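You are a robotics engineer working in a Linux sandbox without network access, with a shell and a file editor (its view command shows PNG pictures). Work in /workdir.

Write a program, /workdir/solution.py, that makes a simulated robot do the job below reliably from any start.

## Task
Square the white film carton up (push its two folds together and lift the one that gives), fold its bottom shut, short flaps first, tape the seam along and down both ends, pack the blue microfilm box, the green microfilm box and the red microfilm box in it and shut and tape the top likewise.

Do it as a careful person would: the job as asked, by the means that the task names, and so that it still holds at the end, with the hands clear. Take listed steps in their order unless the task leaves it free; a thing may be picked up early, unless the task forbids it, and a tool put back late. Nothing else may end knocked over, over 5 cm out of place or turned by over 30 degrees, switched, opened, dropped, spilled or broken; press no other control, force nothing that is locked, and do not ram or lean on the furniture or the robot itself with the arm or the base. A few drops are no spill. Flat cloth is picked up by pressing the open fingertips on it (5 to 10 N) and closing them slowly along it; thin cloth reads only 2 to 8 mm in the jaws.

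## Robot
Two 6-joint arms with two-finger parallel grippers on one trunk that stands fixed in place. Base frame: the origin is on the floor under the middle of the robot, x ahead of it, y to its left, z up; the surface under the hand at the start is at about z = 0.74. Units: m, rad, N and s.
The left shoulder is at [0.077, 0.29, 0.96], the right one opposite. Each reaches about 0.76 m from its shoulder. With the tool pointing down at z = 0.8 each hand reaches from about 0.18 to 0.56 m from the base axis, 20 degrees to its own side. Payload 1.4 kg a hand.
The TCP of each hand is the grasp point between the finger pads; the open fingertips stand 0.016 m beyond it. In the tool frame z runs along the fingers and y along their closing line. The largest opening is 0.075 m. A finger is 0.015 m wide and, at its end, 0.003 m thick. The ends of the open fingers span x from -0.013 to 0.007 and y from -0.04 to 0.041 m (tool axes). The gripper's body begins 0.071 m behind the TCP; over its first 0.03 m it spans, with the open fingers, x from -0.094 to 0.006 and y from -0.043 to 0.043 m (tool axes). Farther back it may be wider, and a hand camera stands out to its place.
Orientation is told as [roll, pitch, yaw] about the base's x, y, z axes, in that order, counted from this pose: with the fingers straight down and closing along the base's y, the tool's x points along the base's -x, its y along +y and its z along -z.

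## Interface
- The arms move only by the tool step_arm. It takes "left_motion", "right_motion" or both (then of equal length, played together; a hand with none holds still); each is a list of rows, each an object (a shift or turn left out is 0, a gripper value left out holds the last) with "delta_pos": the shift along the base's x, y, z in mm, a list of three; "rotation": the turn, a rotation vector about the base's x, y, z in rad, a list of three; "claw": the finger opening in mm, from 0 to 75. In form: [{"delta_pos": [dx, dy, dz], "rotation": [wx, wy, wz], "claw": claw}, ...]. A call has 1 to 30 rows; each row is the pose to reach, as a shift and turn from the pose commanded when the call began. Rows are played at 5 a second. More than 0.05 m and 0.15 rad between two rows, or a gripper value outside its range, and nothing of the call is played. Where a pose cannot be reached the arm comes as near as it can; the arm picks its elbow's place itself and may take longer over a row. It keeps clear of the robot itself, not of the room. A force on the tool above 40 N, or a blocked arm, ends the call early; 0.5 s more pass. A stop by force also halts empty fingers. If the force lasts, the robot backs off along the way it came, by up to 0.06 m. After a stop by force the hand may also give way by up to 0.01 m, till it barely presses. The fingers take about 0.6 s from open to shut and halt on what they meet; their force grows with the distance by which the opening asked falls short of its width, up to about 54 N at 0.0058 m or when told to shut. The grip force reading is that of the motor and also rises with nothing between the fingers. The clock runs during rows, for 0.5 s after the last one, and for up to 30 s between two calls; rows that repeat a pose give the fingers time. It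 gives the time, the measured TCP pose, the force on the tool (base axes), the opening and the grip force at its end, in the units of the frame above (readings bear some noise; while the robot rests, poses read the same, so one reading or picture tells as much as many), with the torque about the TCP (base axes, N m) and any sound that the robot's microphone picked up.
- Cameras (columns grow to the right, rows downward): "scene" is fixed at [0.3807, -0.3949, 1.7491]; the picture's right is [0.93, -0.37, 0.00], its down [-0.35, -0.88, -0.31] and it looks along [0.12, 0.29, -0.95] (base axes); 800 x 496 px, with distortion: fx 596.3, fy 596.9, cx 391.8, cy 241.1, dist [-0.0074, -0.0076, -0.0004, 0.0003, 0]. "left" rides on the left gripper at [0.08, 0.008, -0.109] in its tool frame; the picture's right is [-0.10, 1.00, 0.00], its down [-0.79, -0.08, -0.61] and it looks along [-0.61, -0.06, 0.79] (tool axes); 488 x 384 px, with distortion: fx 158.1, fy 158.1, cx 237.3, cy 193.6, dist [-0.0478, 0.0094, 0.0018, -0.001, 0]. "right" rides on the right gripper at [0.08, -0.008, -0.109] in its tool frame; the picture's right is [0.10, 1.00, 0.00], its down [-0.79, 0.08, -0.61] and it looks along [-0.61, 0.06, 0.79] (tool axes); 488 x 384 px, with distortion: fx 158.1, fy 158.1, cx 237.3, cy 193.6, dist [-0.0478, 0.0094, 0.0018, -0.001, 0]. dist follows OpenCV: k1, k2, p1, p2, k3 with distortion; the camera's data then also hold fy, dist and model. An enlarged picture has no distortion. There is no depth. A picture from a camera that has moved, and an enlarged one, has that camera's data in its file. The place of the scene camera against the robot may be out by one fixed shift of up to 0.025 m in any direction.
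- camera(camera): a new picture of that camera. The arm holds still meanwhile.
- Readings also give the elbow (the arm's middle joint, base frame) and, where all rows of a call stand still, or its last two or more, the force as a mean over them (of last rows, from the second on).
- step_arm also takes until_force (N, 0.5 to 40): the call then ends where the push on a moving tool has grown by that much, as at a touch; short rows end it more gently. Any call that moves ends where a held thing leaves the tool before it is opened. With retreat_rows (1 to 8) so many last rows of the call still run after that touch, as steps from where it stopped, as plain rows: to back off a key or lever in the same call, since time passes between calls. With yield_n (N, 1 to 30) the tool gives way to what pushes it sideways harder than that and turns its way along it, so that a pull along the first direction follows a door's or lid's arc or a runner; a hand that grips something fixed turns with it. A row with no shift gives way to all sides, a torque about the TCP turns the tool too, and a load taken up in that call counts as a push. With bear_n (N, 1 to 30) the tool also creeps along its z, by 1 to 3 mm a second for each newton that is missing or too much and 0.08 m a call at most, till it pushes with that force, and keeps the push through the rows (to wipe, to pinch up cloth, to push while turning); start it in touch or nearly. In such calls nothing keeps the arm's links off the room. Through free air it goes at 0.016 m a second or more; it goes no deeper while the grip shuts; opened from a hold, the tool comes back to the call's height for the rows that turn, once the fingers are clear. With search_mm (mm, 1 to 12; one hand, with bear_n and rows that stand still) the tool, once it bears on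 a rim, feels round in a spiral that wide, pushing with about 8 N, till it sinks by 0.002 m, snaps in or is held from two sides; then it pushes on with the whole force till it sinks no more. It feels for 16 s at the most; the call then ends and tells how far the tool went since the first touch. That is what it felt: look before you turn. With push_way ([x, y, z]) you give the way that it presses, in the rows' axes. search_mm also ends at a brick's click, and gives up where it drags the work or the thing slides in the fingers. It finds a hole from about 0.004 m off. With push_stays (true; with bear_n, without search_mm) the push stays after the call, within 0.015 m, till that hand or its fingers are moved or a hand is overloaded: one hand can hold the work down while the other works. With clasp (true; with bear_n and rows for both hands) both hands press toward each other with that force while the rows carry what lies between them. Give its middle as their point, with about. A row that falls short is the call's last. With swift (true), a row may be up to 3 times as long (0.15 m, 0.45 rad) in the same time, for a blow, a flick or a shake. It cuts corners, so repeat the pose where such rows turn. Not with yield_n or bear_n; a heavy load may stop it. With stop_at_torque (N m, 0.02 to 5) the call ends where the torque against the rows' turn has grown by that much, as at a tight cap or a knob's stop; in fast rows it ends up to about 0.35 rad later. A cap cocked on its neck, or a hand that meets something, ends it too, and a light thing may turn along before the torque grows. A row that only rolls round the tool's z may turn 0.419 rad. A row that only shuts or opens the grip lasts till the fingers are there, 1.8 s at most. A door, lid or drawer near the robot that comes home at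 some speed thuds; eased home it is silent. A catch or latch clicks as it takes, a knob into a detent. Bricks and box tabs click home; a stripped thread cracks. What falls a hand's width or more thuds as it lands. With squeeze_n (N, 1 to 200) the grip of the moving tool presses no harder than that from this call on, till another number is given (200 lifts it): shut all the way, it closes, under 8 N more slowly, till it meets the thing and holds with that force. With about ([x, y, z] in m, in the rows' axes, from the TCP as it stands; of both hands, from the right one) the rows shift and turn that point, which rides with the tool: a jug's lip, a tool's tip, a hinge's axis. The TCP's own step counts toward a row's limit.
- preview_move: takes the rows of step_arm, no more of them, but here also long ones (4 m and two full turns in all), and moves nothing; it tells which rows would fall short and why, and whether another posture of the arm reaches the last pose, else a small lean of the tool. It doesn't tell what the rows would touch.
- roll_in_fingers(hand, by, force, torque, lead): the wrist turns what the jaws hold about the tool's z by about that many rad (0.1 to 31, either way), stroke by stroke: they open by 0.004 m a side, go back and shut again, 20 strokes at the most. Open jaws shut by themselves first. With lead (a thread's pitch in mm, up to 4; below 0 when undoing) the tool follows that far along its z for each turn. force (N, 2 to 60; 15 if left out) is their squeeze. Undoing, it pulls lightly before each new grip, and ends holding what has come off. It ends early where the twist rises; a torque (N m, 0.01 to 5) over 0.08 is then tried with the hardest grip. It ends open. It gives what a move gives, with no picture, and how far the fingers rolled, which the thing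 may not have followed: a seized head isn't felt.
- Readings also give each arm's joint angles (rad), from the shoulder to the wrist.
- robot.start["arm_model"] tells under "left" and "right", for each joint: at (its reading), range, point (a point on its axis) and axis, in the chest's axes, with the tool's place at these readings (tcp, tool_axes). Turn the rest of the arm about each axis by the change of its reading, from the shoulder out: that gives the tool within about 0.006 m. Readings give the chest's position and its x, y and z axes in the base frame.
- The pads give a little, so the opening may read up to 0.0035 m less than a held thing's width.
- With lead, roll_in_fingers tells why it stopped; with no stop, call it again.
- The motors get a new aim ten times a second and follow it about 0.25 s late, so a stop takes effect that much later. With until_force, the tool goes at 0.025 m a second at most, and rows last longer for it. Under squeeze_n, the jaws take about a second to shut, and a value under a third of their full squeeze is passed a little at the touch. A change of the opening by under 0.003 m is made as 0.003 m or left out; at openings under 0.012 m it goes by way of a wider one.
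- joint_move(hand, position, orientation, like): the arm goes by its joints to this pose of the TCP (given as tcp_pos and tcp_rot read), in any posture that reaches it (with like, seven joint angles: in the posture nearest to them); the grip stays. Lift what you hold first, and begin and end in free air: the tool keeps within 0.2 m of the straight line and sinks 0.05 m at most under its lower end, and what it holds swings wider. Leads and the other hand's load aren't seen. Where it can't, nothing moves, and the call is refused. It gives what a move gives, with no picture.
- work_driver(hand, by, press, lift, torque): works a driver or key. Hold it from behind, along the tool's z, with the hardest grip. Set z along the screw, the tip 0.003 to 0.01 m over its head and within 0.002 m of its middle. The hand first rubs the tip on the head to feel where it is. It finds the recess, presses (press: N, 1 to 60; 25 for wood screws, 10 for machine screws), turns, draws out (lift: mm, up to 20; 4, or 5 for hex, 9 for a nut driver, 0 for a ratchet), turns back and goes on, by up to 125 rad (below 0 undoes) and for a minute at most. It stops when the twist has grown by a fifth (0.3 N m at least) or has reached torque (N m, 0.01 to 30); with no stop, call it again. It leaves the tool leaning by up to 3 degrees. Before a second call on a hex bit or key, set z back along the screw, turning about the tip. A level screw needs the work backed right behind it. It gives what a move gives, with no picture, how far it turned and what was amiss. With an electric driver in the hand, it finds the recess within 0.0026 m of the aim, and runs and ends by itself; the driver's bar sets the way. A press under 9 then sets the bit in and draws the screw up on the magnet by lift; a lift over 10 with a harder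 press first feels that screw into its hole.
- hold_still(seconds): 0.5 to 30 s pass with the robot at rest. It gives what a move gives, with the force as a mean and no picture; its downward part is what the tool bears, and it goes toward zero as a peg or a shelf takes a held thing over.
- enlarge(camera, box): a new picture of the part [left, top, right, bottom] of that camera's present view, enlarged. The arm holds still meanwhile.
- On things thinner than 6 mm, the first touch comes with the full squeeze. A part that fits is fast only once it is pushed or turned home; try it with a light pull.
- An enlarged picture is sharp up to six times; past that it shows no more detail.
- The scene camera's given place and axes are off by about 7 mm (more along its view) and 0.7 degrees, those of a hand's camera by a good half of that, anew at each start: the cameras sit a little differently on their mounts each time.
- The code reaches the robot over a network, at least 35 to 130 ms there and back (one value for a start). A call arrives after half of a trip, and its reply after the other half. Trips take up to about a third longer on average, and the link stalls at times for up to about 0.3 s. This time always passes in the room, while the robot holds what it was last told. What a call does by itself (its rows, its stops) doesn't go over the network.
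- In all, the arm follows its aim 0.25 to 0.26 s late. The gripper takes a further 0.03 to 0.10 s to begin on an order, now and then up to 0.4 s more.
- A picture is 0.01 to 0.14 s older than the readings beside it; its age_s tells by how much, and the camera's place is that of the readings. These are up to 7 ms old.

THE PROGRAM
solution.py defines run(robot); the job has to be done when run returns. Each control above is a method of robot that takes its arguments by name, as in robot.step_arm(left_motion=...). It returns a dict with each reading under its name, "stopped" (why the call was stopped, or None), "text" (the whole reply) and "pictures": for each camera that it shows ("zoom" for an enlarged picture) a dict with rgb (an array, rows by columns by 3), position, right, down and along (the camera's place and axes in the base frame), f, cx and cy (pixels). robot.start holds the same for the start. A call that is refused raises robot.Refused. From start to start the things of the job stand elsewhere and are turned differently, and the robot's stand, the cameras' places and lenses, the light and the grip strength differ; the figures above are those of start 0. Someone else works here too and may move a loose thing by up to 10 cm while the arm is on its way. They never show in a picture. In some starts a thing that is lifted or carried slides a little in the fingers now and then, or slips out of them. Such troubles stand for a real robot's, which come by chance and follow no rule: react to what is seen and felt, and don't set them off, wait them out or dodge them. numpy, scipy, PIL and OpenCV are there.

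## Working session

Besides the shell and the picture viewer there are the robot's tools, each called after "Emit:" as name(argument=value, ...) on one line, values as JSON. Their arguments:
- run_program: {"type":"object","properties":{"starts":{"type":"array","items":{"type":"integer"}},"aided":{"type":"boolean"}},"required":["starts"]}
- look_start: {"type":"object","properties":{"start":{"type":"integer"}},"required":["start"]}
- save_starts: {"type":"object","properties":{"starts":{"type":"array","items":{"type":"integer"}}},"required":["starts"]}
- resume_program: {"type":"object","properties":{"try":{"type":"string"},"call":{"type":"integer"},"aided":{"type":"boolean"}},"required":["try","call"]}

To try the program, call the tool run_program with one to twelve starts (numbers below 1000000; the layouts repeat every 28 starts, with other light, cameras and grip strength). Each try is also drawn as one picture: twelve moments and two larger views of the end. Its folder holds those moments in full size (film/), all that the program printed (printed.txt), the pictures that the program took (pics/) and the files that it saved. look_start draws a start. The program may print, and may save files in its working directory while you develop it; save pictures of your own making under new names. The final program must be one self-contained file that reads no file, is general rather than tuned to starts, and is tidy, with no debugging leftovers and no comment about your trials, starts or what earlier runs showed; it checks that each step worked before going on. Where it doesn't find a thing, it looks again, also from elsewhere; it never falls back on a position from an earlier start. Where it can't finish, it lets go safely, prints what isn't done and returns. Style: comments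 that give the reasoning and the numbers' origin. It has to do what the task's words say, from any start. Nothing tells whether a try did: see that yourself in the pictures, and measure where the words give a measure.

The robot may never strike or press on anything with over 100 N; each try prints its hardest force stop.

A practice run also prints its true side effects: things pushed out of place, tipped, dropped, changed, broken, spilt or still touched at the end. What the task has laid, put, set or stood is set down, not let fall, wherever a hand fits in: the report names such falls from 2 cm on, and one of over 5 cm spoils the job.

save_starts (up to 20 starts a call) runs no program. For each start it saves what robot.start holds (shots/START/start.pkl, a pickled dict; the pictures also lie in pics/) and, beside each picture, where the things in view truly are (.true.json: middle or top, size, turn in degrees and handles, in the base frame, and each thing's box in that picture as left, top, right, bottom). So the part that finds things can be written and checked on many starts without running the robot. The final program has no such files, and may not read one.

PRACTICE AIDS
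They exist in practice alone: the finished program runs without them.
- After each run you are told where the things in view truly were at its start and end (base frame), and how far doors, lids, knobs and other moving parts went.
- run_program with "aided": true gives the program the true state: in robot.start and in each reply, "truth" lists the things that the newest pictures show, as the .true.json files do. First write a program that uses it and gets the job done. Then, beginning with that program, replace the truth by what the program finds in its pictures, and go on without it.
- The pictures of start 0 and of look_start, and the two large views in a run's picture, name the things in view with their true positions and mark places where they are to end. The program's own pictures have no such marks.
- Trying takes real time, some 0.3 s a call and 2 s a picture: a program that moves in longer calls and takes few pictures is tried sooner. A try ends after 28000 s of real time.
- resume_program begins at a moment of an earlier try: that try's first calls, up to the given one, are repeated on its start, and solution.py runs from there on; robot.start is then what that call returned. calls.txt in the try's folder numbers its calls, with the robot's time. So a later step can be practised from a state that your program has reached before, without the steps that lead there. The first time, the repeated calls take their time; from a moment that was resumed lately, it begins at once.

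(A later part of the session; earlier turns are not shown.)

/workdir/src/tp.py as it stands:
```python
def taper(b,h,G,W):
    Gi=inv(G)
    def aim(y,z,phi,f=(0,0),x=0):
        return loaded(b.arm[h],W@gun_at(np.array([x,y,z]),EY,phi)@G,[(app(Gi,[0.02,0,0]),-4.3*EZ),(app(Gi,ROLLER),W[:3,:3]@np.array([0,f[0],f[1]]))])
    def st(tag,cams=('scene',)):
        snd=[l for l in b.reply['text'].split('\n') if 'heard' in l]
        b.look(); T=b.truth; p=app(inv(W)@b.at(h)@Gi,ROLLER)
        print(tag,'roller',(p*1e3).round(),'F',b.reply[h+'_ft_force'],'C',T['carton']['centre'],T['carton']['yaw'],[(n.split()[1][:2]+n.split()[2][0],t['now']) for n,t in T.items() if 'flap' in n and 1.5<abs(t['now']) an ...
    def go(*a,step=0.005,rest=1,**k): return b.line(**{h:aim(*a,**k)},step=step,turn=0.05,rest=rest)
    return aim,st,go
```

```bash
cd /workdir && cat p/30_things.py p/50_carry.py
```

```text
# ---------------------------------------------------------------- the things of the job
# Sizes are those of the job's own things, measured once from enlarged pictures.

TABLE = 0.74
LONG, WIDE, CARD = 0.12, 0.085, 0.0035     # half length and width between the inner faces; thickness
WALL, END_WALL, FLAP = 0.058, 0.0545, 0.085    # half heights of the long and short walls; flap length
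OPEN, SHUT = (0, 0, 0, 0), (90, 90, 90, 90)    # flap angles: near, left, far, right
BOX = np.array([0.049, 0.02, 0.049])       # half sizes of a microfilm box
COLOURS = ("blue", "green", "red")
FLAT = 2.0                                 # degrees between the walls of the flat carton
JAWS_OPEN = 0.072
FORK = 0.04
STRADDLE = 0.05                            # the opening with which one hand holds both long flaps down


@dataclass
class Carton:
    """The carton at a place on the table: x away from the robot, y along its length to the left.
    Lying, the place is under its lower long wall and the upper flaps face the robot."""
    place: np.ndarray
    standing: bool = False
    square: float = 90.0                   # angle between a long and a short wall
    upper: tuple = OPEN
    lower: tuple = OPEN

    def middle(self):
        """The frame in the middle of the tube, z toward the upper flaps."""
        if self.standing:
            return self.place @ pose(EZ * (WALL + (FLAP if self.lower == OPEN else CARD)))
        a = rad(self.square)
        return self.place @ pose([0, -WIDE * math.cos(a), WIDE * math.sin(a) + CARD], rot(EY, -np.pi / 2))

    def top(self):
        """The frame in the middle of the opening, at the height of the long flaps' creases."""
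        return self.middle() @ pose(EZ * WALL)

    def plates(self):
        """Walls and flaps as boxes: a pose and half sizes each."""
        a, middle, plates = rad(self.square), self.middle(), {}
        across = WIDE * np.array([math.sin(a), -math.cos(a), 0])
        corners = [-across - LONG * EY, -across + LONG * EY, across + LONG * EY, across - LONG * EY]
        for i in range(4):
            p, q = corners[i], corners[(i + 1) % 4]
            along, half, height = unit(q - p), np.linalg.norm(q - p) / 2, (WALL, END_WALL)[i % 2]
            out = np.cross(EZ, along)
            plates["wall %d" % i] = (middle @ pose((p + q + out * CARD) / 2, axes(out, along)),
                                     [half, height, CARD / 2])
            for end, angles in ((1, self.upper), (-1, self.lower)):
                c, s = math.cos(rad(angles[i])), math.sin(rad(angles[i]))
                way, face = end * EZ * c - out * s, out * c + end * EZ * s
                centre = (p + q + way * FLAP + face * CARD) / 2 + end * EZ * height
                plates["flap %d %d" % (i, end)] = (middle @ pose(centre, axes(face, along)),
                                                   [half, FLAP / 2, CARD / 2])
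        return plates


# The tape gun's frame, as it lies: x from the handle to the roller, z up. The tape leaves toward +y.
ROLLER, ROLLER_R = np.array([0.141, -0.05, 0.0]), 0.0125
ROLL, ROLL_R = np.array([0.034, 0.0075, 0.0]), 0.055
HANDLE_Y, GUN_HALF = -0.017, np.array([0.154, 0.063, 0.029])
HANDLE = (pose([-0.092, HANDLE_Y, 0]), (0.0615, 0.011, 0.015))
GUN_BALLS = np.array([(x, HANDLE_Y, 0, 0.016) for x in np.linspace(-0.14, -0.03, 6)]
                     + [(*(ROLL + 0.03 * rot(EZ, a)[:, 0]), 0.029) for a in np.arange(8) * np.pi / 4]
                     + [(x, y, z, 0.0125) for x, y in ((0.141, -0.05), (0.137, -0.03), (0.11, -0.028))
                        for z in (-0.016, 0.016)])
BOX_BALLS = np.array([(x, 0, z, 0.02) for x in np.linspace(-0.032, 0.032, 3) for z in np.linspace(-0.029, 0.029, 3)])


@dataclass(frozen=True)
class Kind:
    """What is needed to find, grip and carry a loose thing."""
    title: str
    hand: str
    lookouts: list                         # where that hand looks for it; None is the scene camera
    blocks: list                           # its shape as an obstacle
    balls: np.ndarray                      # and as a load
    width: float                           # in the jaws
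    squeeze: float
    weight: float
    middle: tuple = (0, 0, 0)


KINDS = {colour: Kind(colour + " box", "left", [None, (0.36, 0.22, 1.0), (0.42, 0.04, 1.02), (0.4, 0.4, 1.0)],
                      [(np.eye(4), BOX)], BOX_BALLS, 0.04, 20, 1.5) for colour in COLOURS}
KINDS["gun"] = Kind("tape gun", "right", [(0.42, -0.5, 0.96), (0.32, -0.42, 1.0), (0.42, -0.6, 0.96), None],
                    [(pose([0.066, 0, 0]), (0.088, *GUN_HALF[1:])), HANDLE], GUN_BALLS, 0.022, 200, 4.3, (0.02, 0, 0))


def leaning(side, lean, pitch=0.0, turn=0.0):
    """Fingers down and closing along x, the wrist leaning toward the side's end (+1 left) and back toward
    the robot by pitch, all turned about the vertical. The camera is on the left. Angles in degrees."""
    down = [0, -side * math.sin(rad(lean)), -math.cos(rad(lean))]
    return rot(EZ, rad(turn)) @ rot(EY, -rad(pitch)) @ axes(down, EY)


def on_flap(out, crease, angle, r):
    """A point on a flap's outer face, r from its crease, with the flap's direction and outward normal."""
    c, s = math.cos(rad(angle)), math.sin(rad(angle))
    way, face = EZ * c - out * s, out * c + EZ * s
    return crease + way * r + face * CARD, way, face


def fork(side, angle):
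    """Jaws open by FORK astride a short flap, with the pad of the outer finger on it."""
    point, _, _ = on_flap(side * EY, side * EY * LONG - EZ * CARD, angle, 0.062)
    lean = np.interp(angle, [0, 55], [0, 18])
    return tip_pose(point, rot(EX, -side * rad(lean)) @ rot(EY, -rad(43)) @ DOWN, TIP + side * EY * FORK / 2)


def creaser(side, angle):
    """Shut fingertips on the middle of a short flap. The left hand has its slanted side toward the flap,
    so it must lean farther to stay clear of it."""
    point, _, face = on_flap(side * EY, side * EY * LONG - EZ * CARD, angle, 0.06)
    lean = np.interp(angle, [0, 105], [58, 34] if side > 0 else [42, 20])
    return tip_pose(point + 0.0015 * face, leaning(side, lean, 15 if side > 0 else 25))


def presser(height):
    """The right gripper with its slanted side level, which is long enough to lie on both short flaps."""
    z = rot(EZ, rad(2)) @ rot(EX, -rad(49.5)) @ EY
    return tip_pose([-0.034, 0.066, height], axes(z, EZ), (-0.006, 0, 0.016))


def flap_grip(side):
    """Jaws on the left or right short flap, in the frame of the carton's middle. So high up, the arms only
    reach with their wrists well back."""
    return pose([-0.012, side * (LONG + CARD / 2), END_WALL + FLAP - 0.01], rot(EY, -rad(43)) @ DOWN)


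def edge_grip(slant, bend=0.0):
    """The left jaws on the free edge of the far long flap, in the frame of the carton's middle. They point
    to the right, slant degrees from square to that edge, and bend the flap outward."""
    R = axes(-EZ * math.cos(rad(slant)) - EY * math.sin(rad(slant)), -EZ)
    return pose([WIDE + CARD / 2, 0.02, WALL + FLAP - 0.014], rot(EY, rad(bend)) @ R)


def long_grip(side, angle):
    """The left jaws round the left edge of the far (+1) or near long flap. They point nearly along its
    crease, so that folding it is mostly a roll of the wrist."""
    point, way, face = on_flap(side * EX, side * EX * WIDE, angle, 0.052)
    slant = rad(70 if side > 0 else 80)
    return pose(point - face * CARD / 2 + EY * 0.103, axes(-way * math.cos(slant) - EY * math.sin(slant), -way))


def anchor(angle, lift=0.0):
    """The right fingertips on the far flap."""
    point, _, face = on_flap(EX, EX * WIDE, angle, 0.045)
    return tip_pose(point + face * lift - EY * 0.06, leaning(-1, 18, 18))


def holder(angle, lift=0.0):
    """The left hand, open by STRADDLE, with its near fingertip on the near flap. When that is shut, the
    other fingertip is on the far flap."""
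    point, _, face = on_flap(-EX, -EX * WIDE, angle, WIDE - 0.018)
    R = leaning(1, 36, np.interp(angle, [0, 90], [15, 0]), 22)
    return tip_pose(point + face * lift + EY * 0.078, R, TIP - np.sign(R[0, 1]) * EY * (STRADDLE / 2 + 0.001))


def steadier(lift=0.0):
    """The shut left fingertips on the lid. Of all poses this keeps the left arm farthest above the right
    one, while that leads the gun down the left end wall."""
    heading = rot(EZ, rad(-42))
    R = axes(heading @ rot(EY, -rad(32)) @ -EZ, -heading[:, 0]) @ rot(EZ, rad(-26))
    return tip_pose([-0.018, 0.062, CARD + lift], R)


def clasp(side, slant, turn):
    """A shut hand's tips at the origin, on an end wall; a slant of 90 degrees is square to it. Only the
    pads bite, and they only touch within 30 degrees of that. The hand is rolled by turn, top away."""
    z = rot(EY, rad(25)) @ [math.cos(rad(slant)), -side * math.sin(rad(slant)), 0]
    return tip_pose(np.zeros(3), axes(z, -side * EY) @ rot(EZ, -side * rad(turn)), (0.005, 0, 0.016))


def gun_grip(flip, x, lean=0):
    """The tool in the gun's frame, from above on the handle; flip 1 has the camera toward the roller.
    With a lean the wrist stays back toward the handle's end."""
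    return backed(pose([x, HANDLE_Y, 0], rot(EY, -rad(lean)) @ axes(-EZ, flip * EX)), -0.008)


def box_grip(flip, x=0.0, lean=0, tilt=0, depth=0.014):
    """The tool in a box's frame (x along it, z up), on its two large faces and depth below its top."""
    return pose([x, 0, BOX[2] - depth], rot(EX, rad(tilt)) @ rot(EY, -rad(lean)) @ axes(-EZ, flip * EX))


def gun_at(y, z, lean):
    """The gun's pose with its roller over the seam, the handle leaning to the left by lean degrees."""
    return tip_pose([0, y, z], axes(-EX, -rot(EX, -rad(lean)) @ EZ), ROLLER)


# ---------------------------------------------------------------- taking and setting down

HOVER = 0.065                              # from here the hand's camera shows the whole thing between the fingers
# Grips in the order of preference. Far things are only reached with a leaning or tilted hand.
GUN_GRIPS = [gun_grip(-1, x, lean) for lean in (0, 15, 30, 45) for x in (-0.07, -0.1)]
TAPING_GRIP = gun_grip(1, -0.05)           # near the roll, so that the roller's lever on the wrist is short
# For packing, the hand is straight and set toward the camera's side, which must pass outside the near flap.
PACKING_GRIPS = [box_grip(flip, 0.018 * flip) for flip in (1, -1)]
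BOX_GRIPS = [box_grip(flip, x, lean, tilt, 0.02) for tilt in (0, 10, -10, 20, -20, 30, -30, 40, -40)
             for lean in (0, 20, -20, 40, -40, 60, -60) for x in (0, -0.022, 0.022) for flip in (1, -1)]


class Carrier(Eyes):
    """Takes loose things and sets them down."""

    def __init__(self, robot):
        super().__init__(robot)
        self.held = {}                     # hand: name, grip and where the thing was taken from

    def fits(self, name, T, grip, room, least=0.012):
        """Whether the open hand can come down to this grip on the thing at T, and lift it."""
        poses = [T @ grip, backed(T @ grip, HOVER), raised(T @ grip, 0.03)]
        return self.clearance(KINDS[name].hand, poses, gripper_balls(JAWS_OPEN), room, 0.08) > least

    def take(self, name, choose):
        """Grip a thing as choose(pose) says and lift it a little. The hand's camera has the last word on
        where it is, as it may have been moved while the arm was on its way."""
        kind = KINDS[name]
        hand = kind.hand
        for _ in range(6):
            if name not in self.loose:
                self.find(name)
            before = self.loose[name]
            grip = choose(before)
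            self.travel(hand, backed(before @ grip, HOVER), JAWS_OPEN, margin=0.02)
            seen = spot(self.view(hand), name, before)
            log("    take", name, xy_yaw(before), seen is not None and xy_yaw(seen))  #D
            if seen is None:
                del self.loose[name]
                continue
            self.loose[name] = seen
            shift, turn = apart(before, seen)
            if shift > 0.035 or turn > rad(20):
                continue
            T = self.loose[name] = between(before, seen, 0.9 if name == "gun" else 0.6)
            self.move(hand, [backed(T @ grip, HOVER - 0.015), T @ grip], step=0.012, turn=0.06, rest=1)
            self.jaws(hand, 0.0, squeeze_n=kind.squeeze)
            self.wait(0.5)
            log("    width", self.width(hand))  #D
            if not -0.006 < self.width(hand) - kind.width < 0.016:
                self.jaws(hand, JAWS_OPEN)
                self.move(hand, backed(T @ grip, HOVER), step=0.02)
                continue
            self.held[hand] = name, grip, self.loose.pop(name)
            self.carry(hand, grip, kind.balls, kind.weight, kind.middle)
            self.move(hand, self.pushing(hand, raised(T @ grip, 0.03)), step=0.01, rest=2)
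            self.check_grip(hand)
            return
        raise Failed("the %s could not be gripped" % kind.title)

    def check_grip(self, hand):
        kind = KINDS[self.held[hand][0]]
        if self.width(hand) < kind.width - 0.008:
            raise Failed("the %s has slipped out of the fingers" % kind.title)

    def set_down(self, hand, T):
        """Stand what the hand holds at T. It aims 3 mm low, so that the thing rests before the jaws open."""
        name, grip, _ = self.held[hand]
        self.travel(hand, raised(T @ grip, 0.03), margin=0.02, step=0.03)
        self.check_grip(hand)
        self.move(hand, self.pushing(hand, raised(T @ grip, -0.003)), step=0.008, rest=2)
        self.release(hand)
        self.move(hand, T @ grip, JAWS_OPEN, rest=3)
        self.loose[name] = T
        self.move(hand, backed(T @ grip, HOVER), step=0.02)

    def release(self, hand):
        del self.held[hand]
        self.carry(hand)

    def shift(self, name, grips, places, then=lambda: None):
        """Move a thing to the first of these places to which one of the grips can bring it."""
        chosen = []

        def choose(T):
            room = self.room([name])
            chosen[:] = self.plan_shift(name, T, grips, places, room) or self.plan_shift(name, T, grips, places, room, 0.003)
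            if not chosen:
                raise Failed("no grip reaches the " + KINDS[name].title)
            return chosen[0]

        self.take(name, choose)
        then()
        self.set_down(KINDS[name].hand, chosen[1])

    def plan_shift(self, name, T, grips, places, room, least=0.012):
        for grip in grips:
            if self.fits(name, T, grip, room, least):
                for place in places:
                    if self.fits(name, place, grip, room, least):
                        return grip, place
        return ()

    def free_at(self, name, T, room, gap):
        balls = KINDS[name].balls
        return room.gaps(np.c_[app(T, balls[:, :3]), balls[:, 3]]).min() > gap
```

```bash
cd /workdir && cat p/60_job.py
```

```text
# ---------------------------------------------------------------- the job

BENCH_Y = -0.16         # the carton is taped here, where the right hand can lead the gun round both ends
PACK_Y = 0.09           # and packed here, where the left hand reaches straight down into all of it
SLOTS = (-0.062, 0, 0.062)     # along the carton: room for a finger between boxes, and for the gripper at the ends
CARTON_WEIGHT = 1.2
ROLLER_FORCE = 6        # N; the tape takes from about 3 N on
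CLEAR_Y = 0.27          # while it is squared, the carton leans out to y = 0.245


class Job(Carrier):
    def __init__(self, robot):
        super().__init__(robot)
        self.gun_home = None
        self.packed = []

    def flat_place(self):
        """Flat, the carton is 0.286 m deep; that fits between the table's edge and the leaflet."""
        return flat_pose(max(0.445, self.front + 0.15), BENCH_Y, 0, TABLE)

    def standing_place(self):
        """A turn of 3 degrees keeps both arms away from their joints' stops while folding and taping."""
        return flat_pose(max(0.43, self.front + 0.1), BENCH_Y, rad(3), TABLE)

    def packing_place(self):
        return flat_pose(max(0.39, self.front + 0.1), PACK_Y, 0, TABLE)

    def gun_places(self):
        """Out of the right arm's way, and turned so that it can be taken for taping."""
        room = self.room(["gun", "table", "stand"])
        places = [flat_pose(max(0.36, self.front + 0.06), y, rad(yaw), TABLE + GUN_HALF[2])
                  for y in (-0.66, -0.64, -0.62) for yaw in (35, 50)]
        return [T for T in places if self.free_at("gun", T, room, 0.015)]

    def survey(self):
        self.calibrate()
        view = self.view()
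        self.read_table(view)
        seen = {colour: spot(view, colour) for colour in COLOURS}
        self.loose = {colour: T for colour, T in seen.items() if T is not None}
        self.find_carton()
        for name in KINDS:
            if name not in self.loose:
                self.find(name)

    def park_gun(self):
        def remember():
            if self.gun_home is None:
                self.gun_home = self.held["right"][2]

        self.shift("gun", GUN_GRIPS, self.gun_places(), remember)

    def park_boxes(self):
        """Stand the boxes where they leave room for the work, and can be taken from straight above."""
        carton = Carton(self.packing_place(), True, lower=SHUT)

        def parked(colour, T):
            later = Room({**{name: box for name, box in self.obstacles().items()
                             if not name.startswith((colour, "carton"))}, **carton.plates()})
            corners = block(T, BOX)
            return (corners[:, 1].min() > CLEAR_Y and corners[:, 1].max() < self.left_edge + 0.01
                    and any(self.fits(colour, T, grip, later) for grip in PACKING_GRIPS))

        for _ in range(6):
            waiting = [c for c in COLOURS if c not in self.packed and not parked(c, self.loose[c])]
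            if not waiting:
                return
            plans = []
            for colour in waiting:
                room = self.room([colour, "table", "stand"])
                places = [flat_pose(x, y, rad(yaw), TABLE + BOX[2]) for y in (0.35, 0.33, 0.4, 0.45)
                          for x in np.arange(max(self.front + 0.04, 0.3), 0.58, 0.02) for yaw in (90, 270)]
                places = [T for T in places if self.free_at(colour, T, room, 0.034) and parked(colour, T)]
                for rank, least in enumerate((0.012, 0.003)):
                    plan = self.plan_shift(colour, self.loose[colour], BOX_GRIPS, places, self.room([colour]), least)
                    if plan:
                        plans.append((rank, -self.loose[colour][1, 3], colour, places))
                        break
            if not plans:
                raise Failed("no grip reaches the %s box" % waiting[0])
            self.shift(min(plans)[2], BOX_GRIPS, min(plans)[3])
        raise Failed("the boxes are still in the way")

    def drag(self):
        """Slide the flat carton to the bench under a fingertip of each hand."""
        goal = self.flat_place()
        for _ in range(4):
            self.look()
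            start = self.carton.place
            shift, turn = apart(start, goal)
            if shift < 0.022 and turn < rad(6):
                return

            def tips(place, height, force=0.0):
                poses = []
                for hand, y in zip(HANDS, (0.07, -0.2)):
                    point = app(place, [-0.03, y, height])
                    out = (point - self.arm[hand].point[0]) * [1, 1, 0]
                    lean = np.interp(np.linalg.norm(out), [0.4, 0.56], [0, rad(22)])
                    R = axes(unit(out) * math.sin(lean) - EZ * math.cos(lean), -out)
                    poses.append(self.pushing(hand, tip_pose(point, R), -force * EZ))
                return poses

            for hand, T in zip(HANDS, tips(start, 0.05)):
                self.travel(hand, T, 0.0)
            self.check_carton()
            self.go(*tips(start, 0.012), step=0.01)
            self.go(*tips(start, 0.004, 5), step=0.004, rest=2)
            ends = {h: goal @ inv(start) @ self.at(h) for h in HANDS}
            way = [tips(between(start, goal, f), 0.004, 5) for f in np.linspace(0.1, 1, 10)]
            self.go(*map(list, zip(*way)), step=0.012, rest=2)
            self.catch_up(ends)
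            self.carton.place = goal
            self.go(*[raised(self.at(h), 0.04) for h in HANDS], step=0.01)
        raise Failed("the flat carton does not follow the fingers")

    def look(self, *shapes):
        self.check_boxes(self.find_carton(*shapes))

    def square(self):
        """The left fingertip holds the lower layer by the ledge where its long flap sticks out, 4 mm
        beyond the short flap above. The right one pushes the right fold toward the left one and, as it
        gives, lifts it along its arc. A crease only keeps 90 degrees after a bend to 135 held for 25 s."""
        place = self.carton.place

        def left(x, z):
            return place @ tip_pose([x, 0, z], leaning(1, 0, 29))

        def right(point, angle=0):
            tilt = np.interp(angle, [0, 50, 90, 170], [0.25, 0.6, 0.7, 0.4])
            return place @ tip_pose(point, rot(EX, tilt) @ rot(EY, -0.4) @ DOWN, (0, 0.003, 0.016))

        def arc(angle, r=0.155):
            way = rot(EX, -rad(angle))
            return right([0, -LONG, 0.003] + way @ [0, -r, -np.interp(angle, [0, 20], [-low, 0.004])], angle)

        self.travel("left", left(-0.11, 0.04), 0.0)
        self.travel("right", right([0, -0.303, 0.04]), 0.0)
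        self.check_carton()
        # The fingertips are not quite where they are read, so both feel for their level first.
        self.go(left(-0.11, 0.022), right([0, -0.303, 0.014]), step=0.01)
        self.go(left(-0.11, 0), right([0, -0.303, -0.008]), step=0.004, rest=1)
        top = app(self.at("left"), TIP)[2] - TABLE
        low = app(self.at("right"), (0, 0.003, 0.016))[2] - TABLE
        log("    levels", top - 0.0112, low)  #D
        self.move("left", [left(-0.11, top + 0.01), left(-0.165, top + 0.01), left(-0.165, top - 0.004)], step=0.01)
        self.move("left", left(-0.134, top - 0.004), step=0.004)
        self.go(left(-0.132, top - 0.02), right([0, -0.303, low + 0.002]), step=0.004)
        self.move("right", [arc(angle) for angle in (*range(0, 20, 2), *range(20, 136, 5))], step=0.01)
        self.wait(25)
        self.move("right", [arc(angle) for angle in range(130, 74, -5)] + [arc(65, 0.2)])
        self.move("left", [left(-0.15, top + 0.03), left(-0.19, top + 0.06)], step=0.015)
        self.carton.square = 90.0
        self.withdraw("left")
        self.look(*[replace(self.carton, square=angle) for angle in (90, 80, 100, 65, 45, 25, FLAT)])
        if abs(self.carton.square - 90) > 10:
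            raise Failed("the carton has not stayed square")

    def stand_up(self, goal):
        """Raise the lying carton by its upper long flap, so that the end that faced the robot points up.
        That is mostly a roll of the wrist. Its far lower edge slides toward the robot meanwhile."""
        after = replace(self.carton, place=goal, standing=True, square=90.0)
        depth = after.middle()[2, 3] - TABLE
        start = self.carton.place @ pose([depth, -2 * WIDE * math.cos(rad(self.carton.square)), 0])

        def grip(angle, slant):
            edge = between(start, goal @ pose(-(WIDE + CARD) * EX), np.interp(angle, [10, 65], [0, 1]))
            middle = edge @ pose(EZ * np.interp(angle, [0, 10, 70, 90], [0, 0.008, 0.008, 0]), rot(EY, rad(angle - 90)))
            # The wrist's pitch ends short of the lying flap's level, so at first it bends that a little.
            return middle @ pose([WIDE + CARD, 0, depth]) @ edge_grip(slant, np.interp(angle, [0, 45], [22, 0]))

        def way(slant):
            poses = [grip(angle, slant) for angle in range(0, 91, 5)]
            return [moved(poses[0], -0.04 * start[:3, 0])] + poses + [moved(poses[-1], [0, 0.03, 0.035])]

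        poses = max(map(way, range(55, 81, 5)), key=lambda poses: min(map(self.arm["left"].slack, poses)))
        self.withdraw("right")
        self.travel("left", poses[0], 0.036, margin=0.015)
        self.check_carton()
        self.move("left", poses[1], step=0.01)
        self.grip_flaps("left")
        self.move("left", [self.pushing("left", T, CARTON_WEIGHT / 2 * EZ) for T in poses[2:-2]] + [poses[-2]],
                  step=0.012, turn=0.045, rest=2)
        self.jaws("left", 0.024)
        self.move("left", poses[-1], step=0.012)
        self.carton = after
        self.look()

    def carry_carton(self, goal):
        """Set the standing carton at goal, by its two open short flaps."""
        weight = CARTON_WEIGHT + sum(KINDS[colour].weight for colour in self.packed)

        def grips(carton, lift=0.0):
            return [self.pushing(h, raised(carton.middle() @ flap_grip(SIDE[h]), lift),
                                 (lift > 0) * weight / 2 * EZ, (0, 0, 0)) for h in HANDS]

        for _ in range(3):
            shift, turn = apart(self.carton.place, goal)
            if shift < 0.018 and turn < rad(4):
                return
            before, after = self.carton, replace(self.carton, place=goal)
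            for hand, T in zip(HANDS, grips(before)):
                self.travel(hand, backed(T, 0.055), 0.045, margin=0.015)
            self.check_carton()
            self.go(*grips(before), step=0.012)
            self.grip_flaps(*HANDS)
            self.go(*map(list, zip(grips(before, 0.01), grips(after, 0.01))), step=0.012, turn=0.05, rest=1)
            self.go(*grips(after), step=0.005, rest=1)
            self.go(claw=dict.fromkeys(HANDS, 0.03), rest=3)
            self.go(*[backed(self.aim[h], 0.055) for h in HANDS], step=0.02)
            self.carton = after
            self.look()
        raise Failed("the carton does not stay where it is set down")

    def grip_flaps(self, *hands):
        self.go(claw=dict.fromkeys(hands, 0.0), rest=2, squeeze_n=30)
        self.wait(0.5)
        log("    flap", *[self.width(h) for h in hands])  #D
        if not all(0.0012 < self.width(h) < 0.006 for h in hands):
            raise Failed("a flap is not between the fingers")

    def push_over(self):
        """Push the taped carton to the middle of the table, with two spread fingertips on its right end."""
        def tips(place, gap):
            return place @ tip_pose([0, -LONG - CARD - gap, 0.15], leaning(-1, 40, 20))

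        start = self.carton.place
        goal = flat_pose(self.standing_place()[0, 3], 0, 0, TABLE)
        self.travel("right", tips(start, 0.035), JAWS_OPEN, margin=0.018)
        self.check_carton()
        self.move("right", [tips(start, 0.004), tips(goal, 0.002)], step=0.008, rest=1)
        self.move("right", tips(goal, 0.035), step=0.015)
        self.carton.place = goal
        self.look()

    def lay_down(self):
        """Lay the carton on its far side, so that its open flaps face the robot. With those under it there
        is nothing to grip, so it is clasped between two fingertips on its end walls. They are set off its
        centre of mass, so that it swings most of the way round when lifted; lowering it about its far
        edge does the rest."""
        carton, goal = self.carton, flat_pose(max(0.51, self.front + 0.155), 0, 0, TABLE)
        pivot = np.array([-0.068, 0, 0.15])
        span = 2 * (LONG + CARD)

        def tips(axle, turn, press=0.0, lift=0.0, back=0.0):
            # The wrists have only just the range for this slant, and less of it farther apart.
            return [self.pushing(h, axle @ pose(SIDE[h] * (span / 2 + back) * EY) @ clasp(SIDE[h], 77 - 150 * back, turn),
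                                 lift * EZ - SIDE[h] * press * axle[:3, 1]) for h in HANDS]

        def carry(axles, turn, step):
            self.go(*map(list, zip(*[tips(axle, turn, 10, CARTON_WEIGHT / 2) for axle in axles])), step=step, rest=2)

        axle = carton.place @ pose(pivot)
        for hand, T in zip(HANDS, tips(axle, -30, back=0.026)):
            self.travel(hand, T, 0.0, margin=0.015)
        self.check_carton()
        self.go(*tips(axle, -30), step=0.008)
        # The fingertips are not quite where they are read, so the carton itself tells their distance.
        for _ in range(2):
            self.go(*tips(axle, -30, 10), step=0.005, rest=2)
            left, right = (app(inv(axle) @ self.at(h), (0.005, 0, 0.016)) for h in HANDS)
            span = left[1] - right[1]
            log("    span", span, left, right, self.reply["left_ft_force"], self.reply["right_ft_force"])  #D
            if abs(span - 2 * (LONG + CARD)) > 0.022:
                raise Failed("the fingertips have not met the carton's end walls")
        arm = pivot - (WIDE + CARD) * EX
        arc = [goal @ pose(rot(EY, rad(angle)) @ arm - (WALL + FLAP) * EX) for angle in np.linspace(66, 90, 5)]
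        height = np.linalg.norm(arm) + 0.016
        carry([pose(app(carton.place, [pivot[0] + 0.05, 0, height]), goal[:3, :3])], 10, 0.008)
        carry([moved(arc[0], [-0.01, 0, TABLE + height - arc[0][2, 3]])], 10, 0.012)
        self.wait(1)
        self.view()  #D
        carry(arc, 10, 0.008)
        self.go(*tips(arc[-1], 10, back=0.004), step=0.006)
        self.go(*tips(arc[-1], 0, back=0.026), step=0.012)
        self.carton = Carton(goal, upper=carton.lower, lower=carton.upper)
        self.look(self.carton, replace(carton, place=goal))
        if self.carton.standing:
            raise Failed("the carton has not turned over")

    def crease(self, most):
        """Fold both short flaps in at once, so that the pushes cancel. Held down for a while, they spring
        back only halfway. Between slippery fingertips the open tube would fold up flat again, so the pads
        do the first part; from there on the flaps themselves keep it square."""
        def tips(shape, *angles):
            return [[self.carton.top() @ shape(SIDE[h], angle) for angle in angles] for h in HANDS]

        if self.carton.upper[1] < 20:
            for hand, (T,) in zip(HANDS, tips(fork, -16)):
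                self.travel(hand, backed(T, 0.06), FORK, margin=0.015)
            self.check_carton()
            self.go(*tips(fork, -16, *range(-5, 56, 5)), step=0.012)
            self.wait(8)
            self.view()  #D
            self.go(*tips(fork, *range(50, 14, -5)))
            self.go(*[backed(self.aim[h], 0.055) for h in HANDS], step=0.02)
            self.carton.upper = (0, 25, 0, 25)
            self.look()
        for hand, (T,) in zip(HANDS, tips(creaser, 0)):
            self.travel(hand, T, 0.0, margin=0.015)
        self.check_carton()
        self.go(*tips(creaser, *np.linspace(10, most, 12)))
        self.wait(12)
        self.go(*tips(creaser, *np.linspace(most, 45, 7)))
        self.go(*[raised(T, 0.05) for T, in tips(creaser, 40)])
        self.carton.upper = (0, 52, 0, 52)

    def close(self):
        """Shut the upper flaps, the short ones first. The left hand stays on them till they are taped."""
        self.crease(108 if self.carton.lower == OPEN else 100)        # with boxes inside they go no deeper
        self.look()
        top = self.carton.top()
        self.travel("left", top @ backed(long_grip(1, 0), 0.06), 0.03, margin=0.018)
        self.travel("right", top @ presser(0.08), 0.0, margin=0.015)
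        self.check_carton()
        self.move("right", top @ presser(-0.004), step=0.01, rest=1)
        self.move("left", top @ long_grip(1, 0), step=0.01)
        self.grip_flaps("left")
        # From about 40 degrees on, the far flap itself keeps the short ones down.
        self.move("left", [top @ long_grip(1, angle) for angle in range(5, 46, 5)])
        self.move("right", top @ presser(0.09), step=0.02)
        self.move("left", [top @ long_grip(1, angle) for angle in range(50, 71, 5)])
        self.carton.upper = (0, 90, 68, 90)
        self.travel("right", top @ anchor(68, 0.025), margin=0.012)
        self.move("right", self.pushing("right", top @ anchor(68), -3 * EZ), step=0.008)
        self.jaws("left", 0.014)
        self.move("left", raised(top @ backed(long_grip(1, 68), 0.06), 0.004), step=0.012)
        self.move("right", [self.pushing("right", top @ anchor(angle), -force * EZ)
                            for angle, force in ((75, 6), (82, 8), (90, 14))], step=0.006, rest=2)
        self.carton.upper = (0, 90, 90, 90)
        log("    anchor", app(inv(top) @ self.at("right"), TIP))  #D
        # A fingertip can't fold a fresh long flap: it would shove the carton round instead.
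        self.travel("left", top @ backed(long_grip(-1, 0), 0.06), 0.03, margin=0.012)
        self.move("left", top @ long_grip(-1, 0), step=0.01)
        self.grip_flaps("left")
        self.move("left", [top @ long_grip(-1, angle) for angle in range(5, 76, 5)])
        self.wait(6)
        self.view()  #D
        self.move("left", [top @ long_grip(-1, angle) for angle in range(70, 44, -5)])
        self.jaws("left", 0.016)
        self.move("left", top @ backed(long_grip(-1, 45), 0.06), step=0.012)
        self.carton.upper = (42, 90, 90, 90)
        self.view()  #D
        self.travel("left", raised(top @ holder(25), 0.03), STRADDLE, margin=0.012)
        self.move("left", top @ holder(25), step=0.012)
        # It takes 5 N to fold the flap on at the fingertip.
        self.move("left", [self.pushing("left", top @ holder(angle), -top[:3, :3] @ on_flap(-EX, 0, angle, 0)[2] * force)
                           for angle, force in [(36, 2), *((a, 4.5) for a in range(45, 91, 5)), (90, 12)]], step=0.008, rest=2)
        log("    holder", app(inv(top) @ self.at("left"), TIP))  #D
        self.bear("left", -15 * EZ)
        self.carton.upper = SHUT
        self.move("right", raised(top @ anchor(90), 0.05), step=0.01)
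        self.bear("left", -15 * EZ)
        self.find_carton(hands=["right"])
        log("    holder", app(inv(self.carton.top()) @ self.at("left"), TIP))  #D

    def tape(self):
        """Lead the gun's roller up the right end wall, along the seam and down the left end wall. Its
        points are y, z and the gun's lean, in the frame of the carton's top."""
        self.take("gun", lambda T: TAPING_GRIP)
        _, grip, park = self.held["right"]
        top = self.carton.top()
        roller = app(inv(grip), ROLLER)
        # Where the roller is read, less where it truly is: the gun's weight tips it toward the robot.
        offset = np.array([0.007, 0, 0.004])

        def aim(point, out=EZ, lift=0.0, force=0.0):
            return self.pushing("right", top @ moved(gun_at(*point), offset + out * lift) @ grip,
                                -force * top[:3, :3] @ out, roller)

        def lead(*aims):
            """Tells how often the tape was heard to come off the roll."""
            self.move("right", list(aims), step=0.005, turn=0.05, rest=1)
            log("      roller", (1e3 * app(inv(top) @ self.at("right"), roller)).round(), (1e3 * offset).round(), self.heard)  #D
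            return self.heard.count("rip")

        def land(point, out):
            """Set the roller on the face with the normal `out`, and learn from the touch where that is."""
            rips = lead(aim(point, out, 0.012), aim(point, out), aim(point, out, 0, ROLLER_FORCE))
            offset[:] += out * np.dot(out, app(inv(top) @ self.at("right"), roller) - offset - (0, *point[:2]))
            return rips + lead(aim(point, out, 0, ROLLER_FORCE))

        def lay(points, out, first=1):
            """Roll on from point to point. The tape only takes within about 13 mm of the seam, so where
            none is heard to run, the stretch is done again farther and farther to either side."""
            for k in range(first, len(points)):
                rips = land(points[0], out) if k == 1 else 0
                rips += lead(aim(points[k], out, 0, ROLLER_FORCE))
                for shift in (0.012, -0.024, 0.034, -0.044, None):
                    if rips:
                        break
                    if shift is None:
                        raise Failed("the tape does not stick")
                    lead(aim(points[k], out), aim(points[k], out, 0.012))
                    offset[0] += shift
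                    back = points[max(k - 2, 0):k + 1]
                    lead(*[aim(point, out, 0.012) for point in back[::-1]])
                    rips = land(back[0], out) + lead(*[aim(point, out, 0, ROLLER_FORCE) for point in back[1:]])

        wall, lid = LONG + CARD + ROLLER_R, CARD + ROLLER_R
        seam = [(-0.112, lid, 15), (-0.07, lid, 15), (-0.03, lid, 15), (0.01, lid, 15), (0.05, lid, 15),
                (0.08, lid, 25), (0.112, lid, 80)]
        self.travel("right", top @ gun_at(-wall - 0.04, -0.055, -25) @ grip, margin=0.02, step=0.03)
        self.check_carton()
        lay([(-wall, -0.055, -25), (-wall, -0.003, -25)], -EY)
        # The flaps' cut edges would catch the roller, so it keeps off the corners.
        lead(aim((-wall, 0.008, -20), -EY, 0, 2), aim((-wall, lid + 0.006, -10)), aim((-0.112, lid + 0.012, 10)))
        offset[1] = 0
        lay(seam[:2], EZ)
        # The tape now holds the flaps, and the left hand gets out of the way.
        self.bear("left")
        self.move("left", raised(self.aim["left"], 0.04), step=0.01)
        self.withdraw("left", 0.0)
        lay(seam, EZ, 2)
        lead(aim((0.112, lid, 88), EZ, 0, ROLLER_FORCE))
        # The carton would slide away from the roller on its end wall, so the left hand comes back on the lid.
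        self.travel("left", top @ steadier(0.025), margin=0.015)
        self.move("left", [top @ steadier(), self.pushing("left", top @ steadier(), -10 * EZ)], step=0.006, rest=1)
        self.bear("left", -14 * EZ)
        self.view()  #D
        lead(aim((0.112, lid + 0.008, 88)), aim((wall + 0.01, lid + 0.004, 90)))
        lay([(wall, -0.008, 95), (wall, -0.055, 95)], EY)
        self.view()  #D
        # Tipped back, the gun brings its blade to the tape, which parts as the gun is drawn away.
        lead(aim((wall, -0.055, 80), EY, 0, 4), aim((wall + 0.004, -0.055, 68), EY, 0, 4), aim((wall + 0.035, -0.055, 70)))
        lead(aim((wall + 0.065, -0.045, 72)))
        self.view()  #D
        self.bear("left")
        self.move("left", top @ steadier(0.025), step=0.01)
        self.withdraw("left")
        self.set_down("right", park)
        self.look()

    def pack(self):
        """Stand the boxes side by side across the carton. High up the arm only reaches with a leaning
        hand, and only the carton's left end; so each box goes in there and straightens on the way down."""
        for colour, y in zip(COLOURS, SLOTS):
            if colour in self.packed:
                continue

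            def choose(T):
                room = self.room([colour])
                return max(PACKING_GRIPS, key=lambda grip: self.fits(colour, T, grip, room))

            def over(y, height):
                T = self.carton.place @ flat_pose(-0.016, y, np.pi * (grip[0, 0] > 0), 2 * CARD + BOX[2]) @ grip
                lean = np.interp(height, [0.02, 0.22], [0, rad(28)])
                return pose(T[:3, 3] + EZ * height, rot(self.carton.place[:3, 1], -lean) @ T[:3, :3])

            self.take(colour, choose)
            grip = self.held["left"][1]
            self.travel("left", over(SLOTS[-1], 0.225), margin=0.016, step=0.03)
            self.check_carton()
            self.check_grip("left")
            way = [over(SLOTS[-1], height) for height in np.linspace(0.205, 0.025, 10)] + [over(y, 0.02)]
            self.move("left", [self.pushing("left", T) for T in way], step=0.012)
            self.move("left", self.pushing("left", over(y, -0.002)), step=0.006, rest=2)
            log("    in", app(inv(over(y, 0)), self.at("left")[:3, 3]), self.reply["left_ft_force"])  #D
            self.release("left")
            self.jaws("left", 0.052)
            self.packed.append(colour)
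            self.move("left", [over(y, 0.045), over(SLOTS[-1], 0.06), over(SLOTS[-1], 0.15)], step=0.02)
            self.robot.camera(camera="left")  #D

    def return_gun(self):
        self.shift("gun", GUN_GRIPS, [self.gun_home])
        for hand in HANDS:
            self.withdraw(hand)
        self.view()  #D

    def steps(self):
        return [("finding the things", self.survey),
                ("moving the tape gun aside", self.park_gun),
                ("moving the boxes aside", self.park_boxes),
                ("pulling the flat carton into reach", self.drag),
                ("squaring the carton", self.square),
                ("standing it bottom up", lambda: self.stand_up(self.standing_place())),
                ("lining it up", lambda: self.carry_carton(self.standing_place())),
                ("folding the bottom shut", self.close),
                ("taping the bottom", self.tape),
                ("pushing it to the middle", self.push_over),
                ("laying it on its side", self.lay_down),
                ("standing it upright", lambda: self.stand_up(self.packing_place())),
                ("lining it up", lambda: self.carry_carton(self.packing_place())),
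                ("packing the boxes", self.pack),
                ("carrying it back", lambda: self.carry_carton(self.standing_place())),
                ("folding the top shut", self.close),
                ("taping the top", self.tape),
                ("putting the tape gun back", self.return_gun)]
```

```bash
cd /workdir && cat d/tp.py d/base.py d/spy.py d/run.py mk.py
```

```text
def run(robot):
    self = b = resume(robot); robot = b.robot
    self.take("gun", lambda T: TAPING_GRIP)
    _, grip, park = self.held["right"]
    top = self.carton.top()
    roller = app(inv(grip), ROLLER)
    offset = np.array([0.007, 0, 0.004])
    def aim(point, out=EZ, lift=0.0, force=0.0):
        return self.pushing("right", top @ moved(gun_at(*point), offset + out * lift) @ grip, -force * top[:3, :3] @ out, roller)
    def where(): return app(inv(top) @ self.at("right"), roller)
    def lead(*aims, look=False):
        self.move("right", list(aims), step=0.005, turn=0.05, rest=1); h = self.heard; s = ''
        if look:
            robot.camera(camera='scene'); T = robot.truth; g = T['red tape gun']; c = T['carton']
            Ct = flat_pose(*c['centre'][:2], rad(c['yaw'] + 90), top[2, 3]) @ pose(EX * (WIDE + CARD / 2))
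            s = 'gun true-read %s tilt %s yaw %s carton %s %s' % ((1e3 * (g['centre'] - (b.at('right') @ inv(grip))[:3, 3])).round(), g['tilt'], g['yaw'], (1e3 * (inv(top) @ Ct)[:3, 3]).round(), c['yaw']) + str([T[n]['now'] for n in ('carton front bottom flap', 'carton back bottom flap')])
        log("      roller", (1e3 * where()).round(), (1e3 * (where() - offset)).round(), h, s)
    def feel(point, out, size=0.0):
        for lift in size + np.arange(0.012, -0.026, -0.005):
            lead(aim(point, out, lift))
            lag = np.dot(out, where() - offset - (0, *point[:2])) - lift
            if lag > 0.007:
                offset[:] += out * (lag + lift - size); log('offset', (1e3 * offset).round()); return
        raise Failed('no touch')
    wall, lid = LONG + CARD + ROLLER_R, CARD + ROLLER_R
    side = WIDE + CARD + 0.027
    p = (-0.05, -0.012, 15)
    self.travel("right", top @ moved(gun_at(*p), EX * (side + 0.035)) @ grip, margin=0.02, step=0.03)
    self.check_carton()
    feel(p, EX, side); lead(aim(p, EX, side, 2), look=True)
    lead(aim(p, EX, side + 0.025), look=True)
    self.travel("right", top @ gun_at(-wall - 0.04, -0.08, -25) @ grip, margin=0.02, step=0.03)
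    feel((-wall, -0.08, -25), -EY)
    for z in np.arange(-0.08, 0.001, 0.01): lead(aim((-wall, z, -25), -EY, 0, 6), look=z < -0.075 or z > -0.005)
    lead(aim((-wall, 0.008, -20), -EY, 0, 2), aim((-wall, lid + 0.006, -10)), aim((-0.11, lid + 0.012, 10)))
    feel((-0.11, lid, 15), EZ)
    for y in np.arange(-0.11, -0.065, 0.01): lead(aim((y, lid, 15), EZ, 0, 6), look=y < -0.105)
    self.bear("left"); self.move("left", raised(self.aim["left"], 0.04), step=0.01); self.withdraw("left", 0.0)
    for y in np.arange(-0.06, 0.115, 0.01): lead(aim((y, lid, np.interp(y, [0.05, 0.08, 0.11], [15, 25, 80])), EZ, 0, 6), look=y < -0.055 or y > 0.105)
    lead(aim((0.11, lid, 88), EZ, 0, 6))
    self.travel("left", top @ steadier(0.025), margin=0.015)
    self.move("left", [top @ steadier(), self.pushing("left", top @ steadier(), -10 * EZ)], step=0.006, rest=1)
    self.bear("left", -14 * EZ); log('steadier', app(inv(top) @ self.at('left'), TIP))
    lead(aim((0.11, lid + 0.008, 88)), aim((wall + 0.014, lid + 0.004, 90)), aim((wall + 0.014, -0.008, 95)), look=True)
    feel((wall, -0.008, 95), EY)
    for z in np.arange(-0.008, -0.08, -0.01): lead(aim((wall, z, 95), EY, 0, 6), look=z < -0.07)
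    z = -0.075
    for a in (85, 78, 70, 62): lead(aim((wall, z, a), EY, 0, 5))
    lead(aim((wall + 0.004, z, 62), EY, 0, 0), look=True)
    for d in (0.015, 0.03, 0.045, 0.06, 0.075): lead(aim((wall + d, z + 0.2 * d, 68)), look=d > 0.07)
    robot.camera(camera='left')
    self.bear("left"); self.move("left", top @ steadier(0.025), step=0.01); self.withdraw("left")
    self.set_down("right", park); self.look()
    self.travel('left', pose([0.4, 0.2, 0.98], leaning(1, 45, 10)), 0.07); robot.camera(camera='left')
    self.travel('right', pose([0.36, -0.46, 0.98], rot(EZ, rad(60)) @ rot(EY, -rad(35)) @ DOWN), 0.07); robot.camera(camera='right'); robot.camera(camera='scene')
def resume(robot):
    rec = pickle.loads(zlib.decompress(base64.b64decode(RESUME[min(RESUME, key=lambda t: abs(t - robot.start['time_s']))])))
    robot.start = {**rec['start'], **robot.start, 'pictures': rec['start']['pictures']}
    robot = Spy(robot); b = Job(robot); robot.job = b; restore(b, rec['snapshot']); return b
def state(b, tag, cams=('scene',)):
    for c in cams: b.robot.camera(camera=c)
    T = b.robot.truth
    log(tag, 'L', app(b.at('left'), TIP), 'R', app(b.at('right'), TIP), b.reply['left_ft_force'], b.reply['right_ft_force'],
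        *['%s%s' % (n.split()[1][0], T[n]['centre']) + ('=%.0f' % T[n]['now']) for n in ('carton left wall', 'carton right wall') if n in T], 'tilt', T['carton']['tilt'], T['carton']['yaw'])


# ================================================================ development harness (not part of the final file)
import builtins, pickle, base64, zlib, traceback, time as _time
np.set_printoptions(precision=3, suppress=True, linewidth=220)
_log = open('log.txt', 'w')
def log(*a): builtins.print(*a, file=_log, flush=True)
class Spy:
    def __init__(s, robot):
        s.r = robot; s.Refused = robot.Refused; s.start = robot.start; s.truth = {}; s.tag = ''; s.f = open('calls.pkl', 'wb'); s.job = None; s.t = robot.start['time_s']
        s.note('start', {}, robot.start)
        pickle.dump({**{k: v for k, v in robot.start.items() if k not in ('pictures', 'text', 'truth')}, 'pictures': {'scene': {'position': robot.start['pictures']['scene']['position']}}}, open('start.pk', 'wb'))
    def note(s, name, kw, r):
        s.t = r.get('time_s', s.t)
        for t in r.get('truth', []): s.truth[t['name'].replace('white film ', '')] = t
        q = {k: v for k, v in r.items() if k not in ('pictures', 'text')}
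        q['pictures'] = {c: {k: v for k, v in p.items() if k != 'rgb'} for c, p in r.get('pictures', {}).items()}
        b = s.job.snapshot() if s.job is not None and name in ('camera', 'enlarge') else None
        pickle.dump(dict(name=name, kw={k: v for k, v in kw.items() if 'motion' not in k}, t=s.t, reply=q, tag=s.tag, belief=b), s.f); s.f.flush()
        for l in r.get('text', '').split('\n'):
            if 'reach' in l or 'short' in l: log('      %.1f' % s.t, l[:400])
            if 'heard' in l: log('      %.1f' % s.t, l[:100])
        if r.get('stopped'): log('      %.1f STOP' % s.t, r['stopped'][:150])
    def dev_gun(s, G, top):
        t = s.truth.get('red tape gun')
        if t: log('    gun true-believed', app(inv(top), t['centre']) - app(inv(top), G[:3, 3]), t)
    def __getattr__(s, name):
        def f(**kw):
            r = getattr(s.r, name)(**kw); s.note(name, kw, r); return r
        return f
def snapshot(job):
    def plain(v): return ('Carton', vars(v).copy()) if isinstance(v, Carton) else v
    return pickle.dumps({k: plain(v) for k, v in vars(job).items() if k not in ('robot', 'arm', 'reply') and not k.startswith('_')})
def restore(job, blob):
    for k, v in pickle.loads(blob).items(): setattr(job, k, Carton(**v[1]) if isinstance(v, tuple) and len(v) == 2 and isinstance(v[0], str) and v[0] == 'Carton' else v)
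Hands.snapshot = snapshot
def truth_line(robot):
    T = robot.truth; o = ''
    if 'carton' in T:
        t = T['carton']; o += 'C %s yaw %s tilt %s' % (t['centre'], t['yaw'], t['tilt'])
        o += ''.join(' %s=%.0f' % (n.split()[1][:2] + n.split()[2][0], t['now']) for n, t in sorted(T.items()) if 'now' in t and abs(t['now']) > 2.5 and n not in ('carton back wall', 'carton right wall'))
    for n, t in T.items():
        if 'box' in n or 'gun' in n: o += ' | %s %s %.0f%s' % (n[0] if 'box' in n else 'G', t['centre'], t['yaw'], ' TILT %s' % t['tilt'] if t['tilt'] else '')
    return o
def run(robot):
    first = 0
    resumed = robot.start['time_s'] > 1
    if resumed:
        rec = pickle.loads(zlib.decompress(base64.b64decode(RESUME[min(RESUME, key=lambda t: abs(t - robot.start['time_s']))]))); first = rec['step']
        robot.start = {**rec['start'], **robot.start, 'pictures': rec['start']['pictures']}
    robot = Spy(robot); job = Job(robot); robot.job = job
    start = {k: v for k, v in robot.start.items() if k not in ('pictures', 'text', 'truth')}
    start['pictures'] = {'scene': {'position': robot.start['pictures']['scene']['position']}}
    if resumed: restore(job, rec['snapshot'])
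    first = OPT.get('first', first)
    exec(OPT.get('pre', ''))
    f = open('steps.pkl', 'wb')
    for k, (name, step) in enumerate(job.steps()):
        if k < first or k > OPT.get('until', 99): continue
        pickle.dump(dict(step=k, name=name, t=robot.t, snapshot=job.snapshot(), start=start), f); f.flush()
        robot.tag = name; log('== %d %s t=%.0f cpu=%.0f' % (k, name, robot.t, _time.process_time()))
        try:
            ok = job.attempt(name, step) if OPT.get('retry') else (step(), True)[1]
        except Exception:
            log(traceback.format_exc()); ok = False; builtins.print('FAIL', k, name, traceback.format_exc().splitlines()[-1])
        log('   ', truth_line(robot))
        if not ok:
            for c in ('scene', 'left', 'right'): robot.camera(camera=c)
            break
    else:
        k = OPT.get('until', 98) + 1
        pickle.dump(dict(step=k, name='next', t=robot.t, snapshot=job.snapshot(), start=start), f); f.flush()
        builtins.print('ok t=%.0f' % robot.t)
# usage: mk.py [final] [files...]   dev build unless 'final'; RES="run step" resumes
import sys,glob,os,pickle,base64,zlib,py_compile
a=sys.argv[1:]; os.chdir('/workdir')
src=''.join(open(f).read() for f in sorted(glob.glob('p/*.py')))
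if a[:1]==['final']:
    src=''.join(l for l in src.splitlines(True) if not l.rstrip().endswith('#D'))
else:
    src+=open('d/spy.py').read()
    res={}
    for item in filter(None,os.environ.get('RES','').split(';')):
        r,k=item.split(); d=glob.glob('runs/%s*'%r)[0]
        S=[]
        try:
            f=open(d+'/steps.pkl','rb')
            while 1: S.append(pickle.load(f))
        except (EOFError,OSError): pass
        if k[0]=='t':
            f=open(d+'/calls.pkl','rb'); C=[]
            try:
                while 1: C.append(pickle.load(f))
            except EOFError: pass
            for c in C: tt=c['t']=c['reply'].get('time_s') or tt
            c=min((c for c in C if c['belief']),key=lambda c:abs(c['t']-float(k[1:])))
            s=dict(step=-1,name=c['tag'],t=c['t'],snapshot=c['belief'],start=pickle.load(open(d+'/start.pk','rb')))
        else: s=[s for s in S if s['step']==int(k)][0]
        calls=[l.split() for l in open(d+'/calls.txt')]
        n,t=max((int(c[0]),float(c[1])) for c in calls if c[0].isdigit() and float(c[1])<=s['t']+0.051 and c[3] in('step_arm','hold_still'))
        print('resume',os.path.basename(d),'call',n,s['name'],s['t'],t); res[t]=base64.b64encode(zlib.compress(pickle.dumps(s)))
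    src+='\nRESUME = %r\nOPT = %s\n'%(res,os.environ.get('OPT','{}'))
    src+=''.join(open(f).read() for f in a or ['d/run.py'])
open('solution.py','w').write(src); py_compile.compile('solution.py',doraise=True)
```

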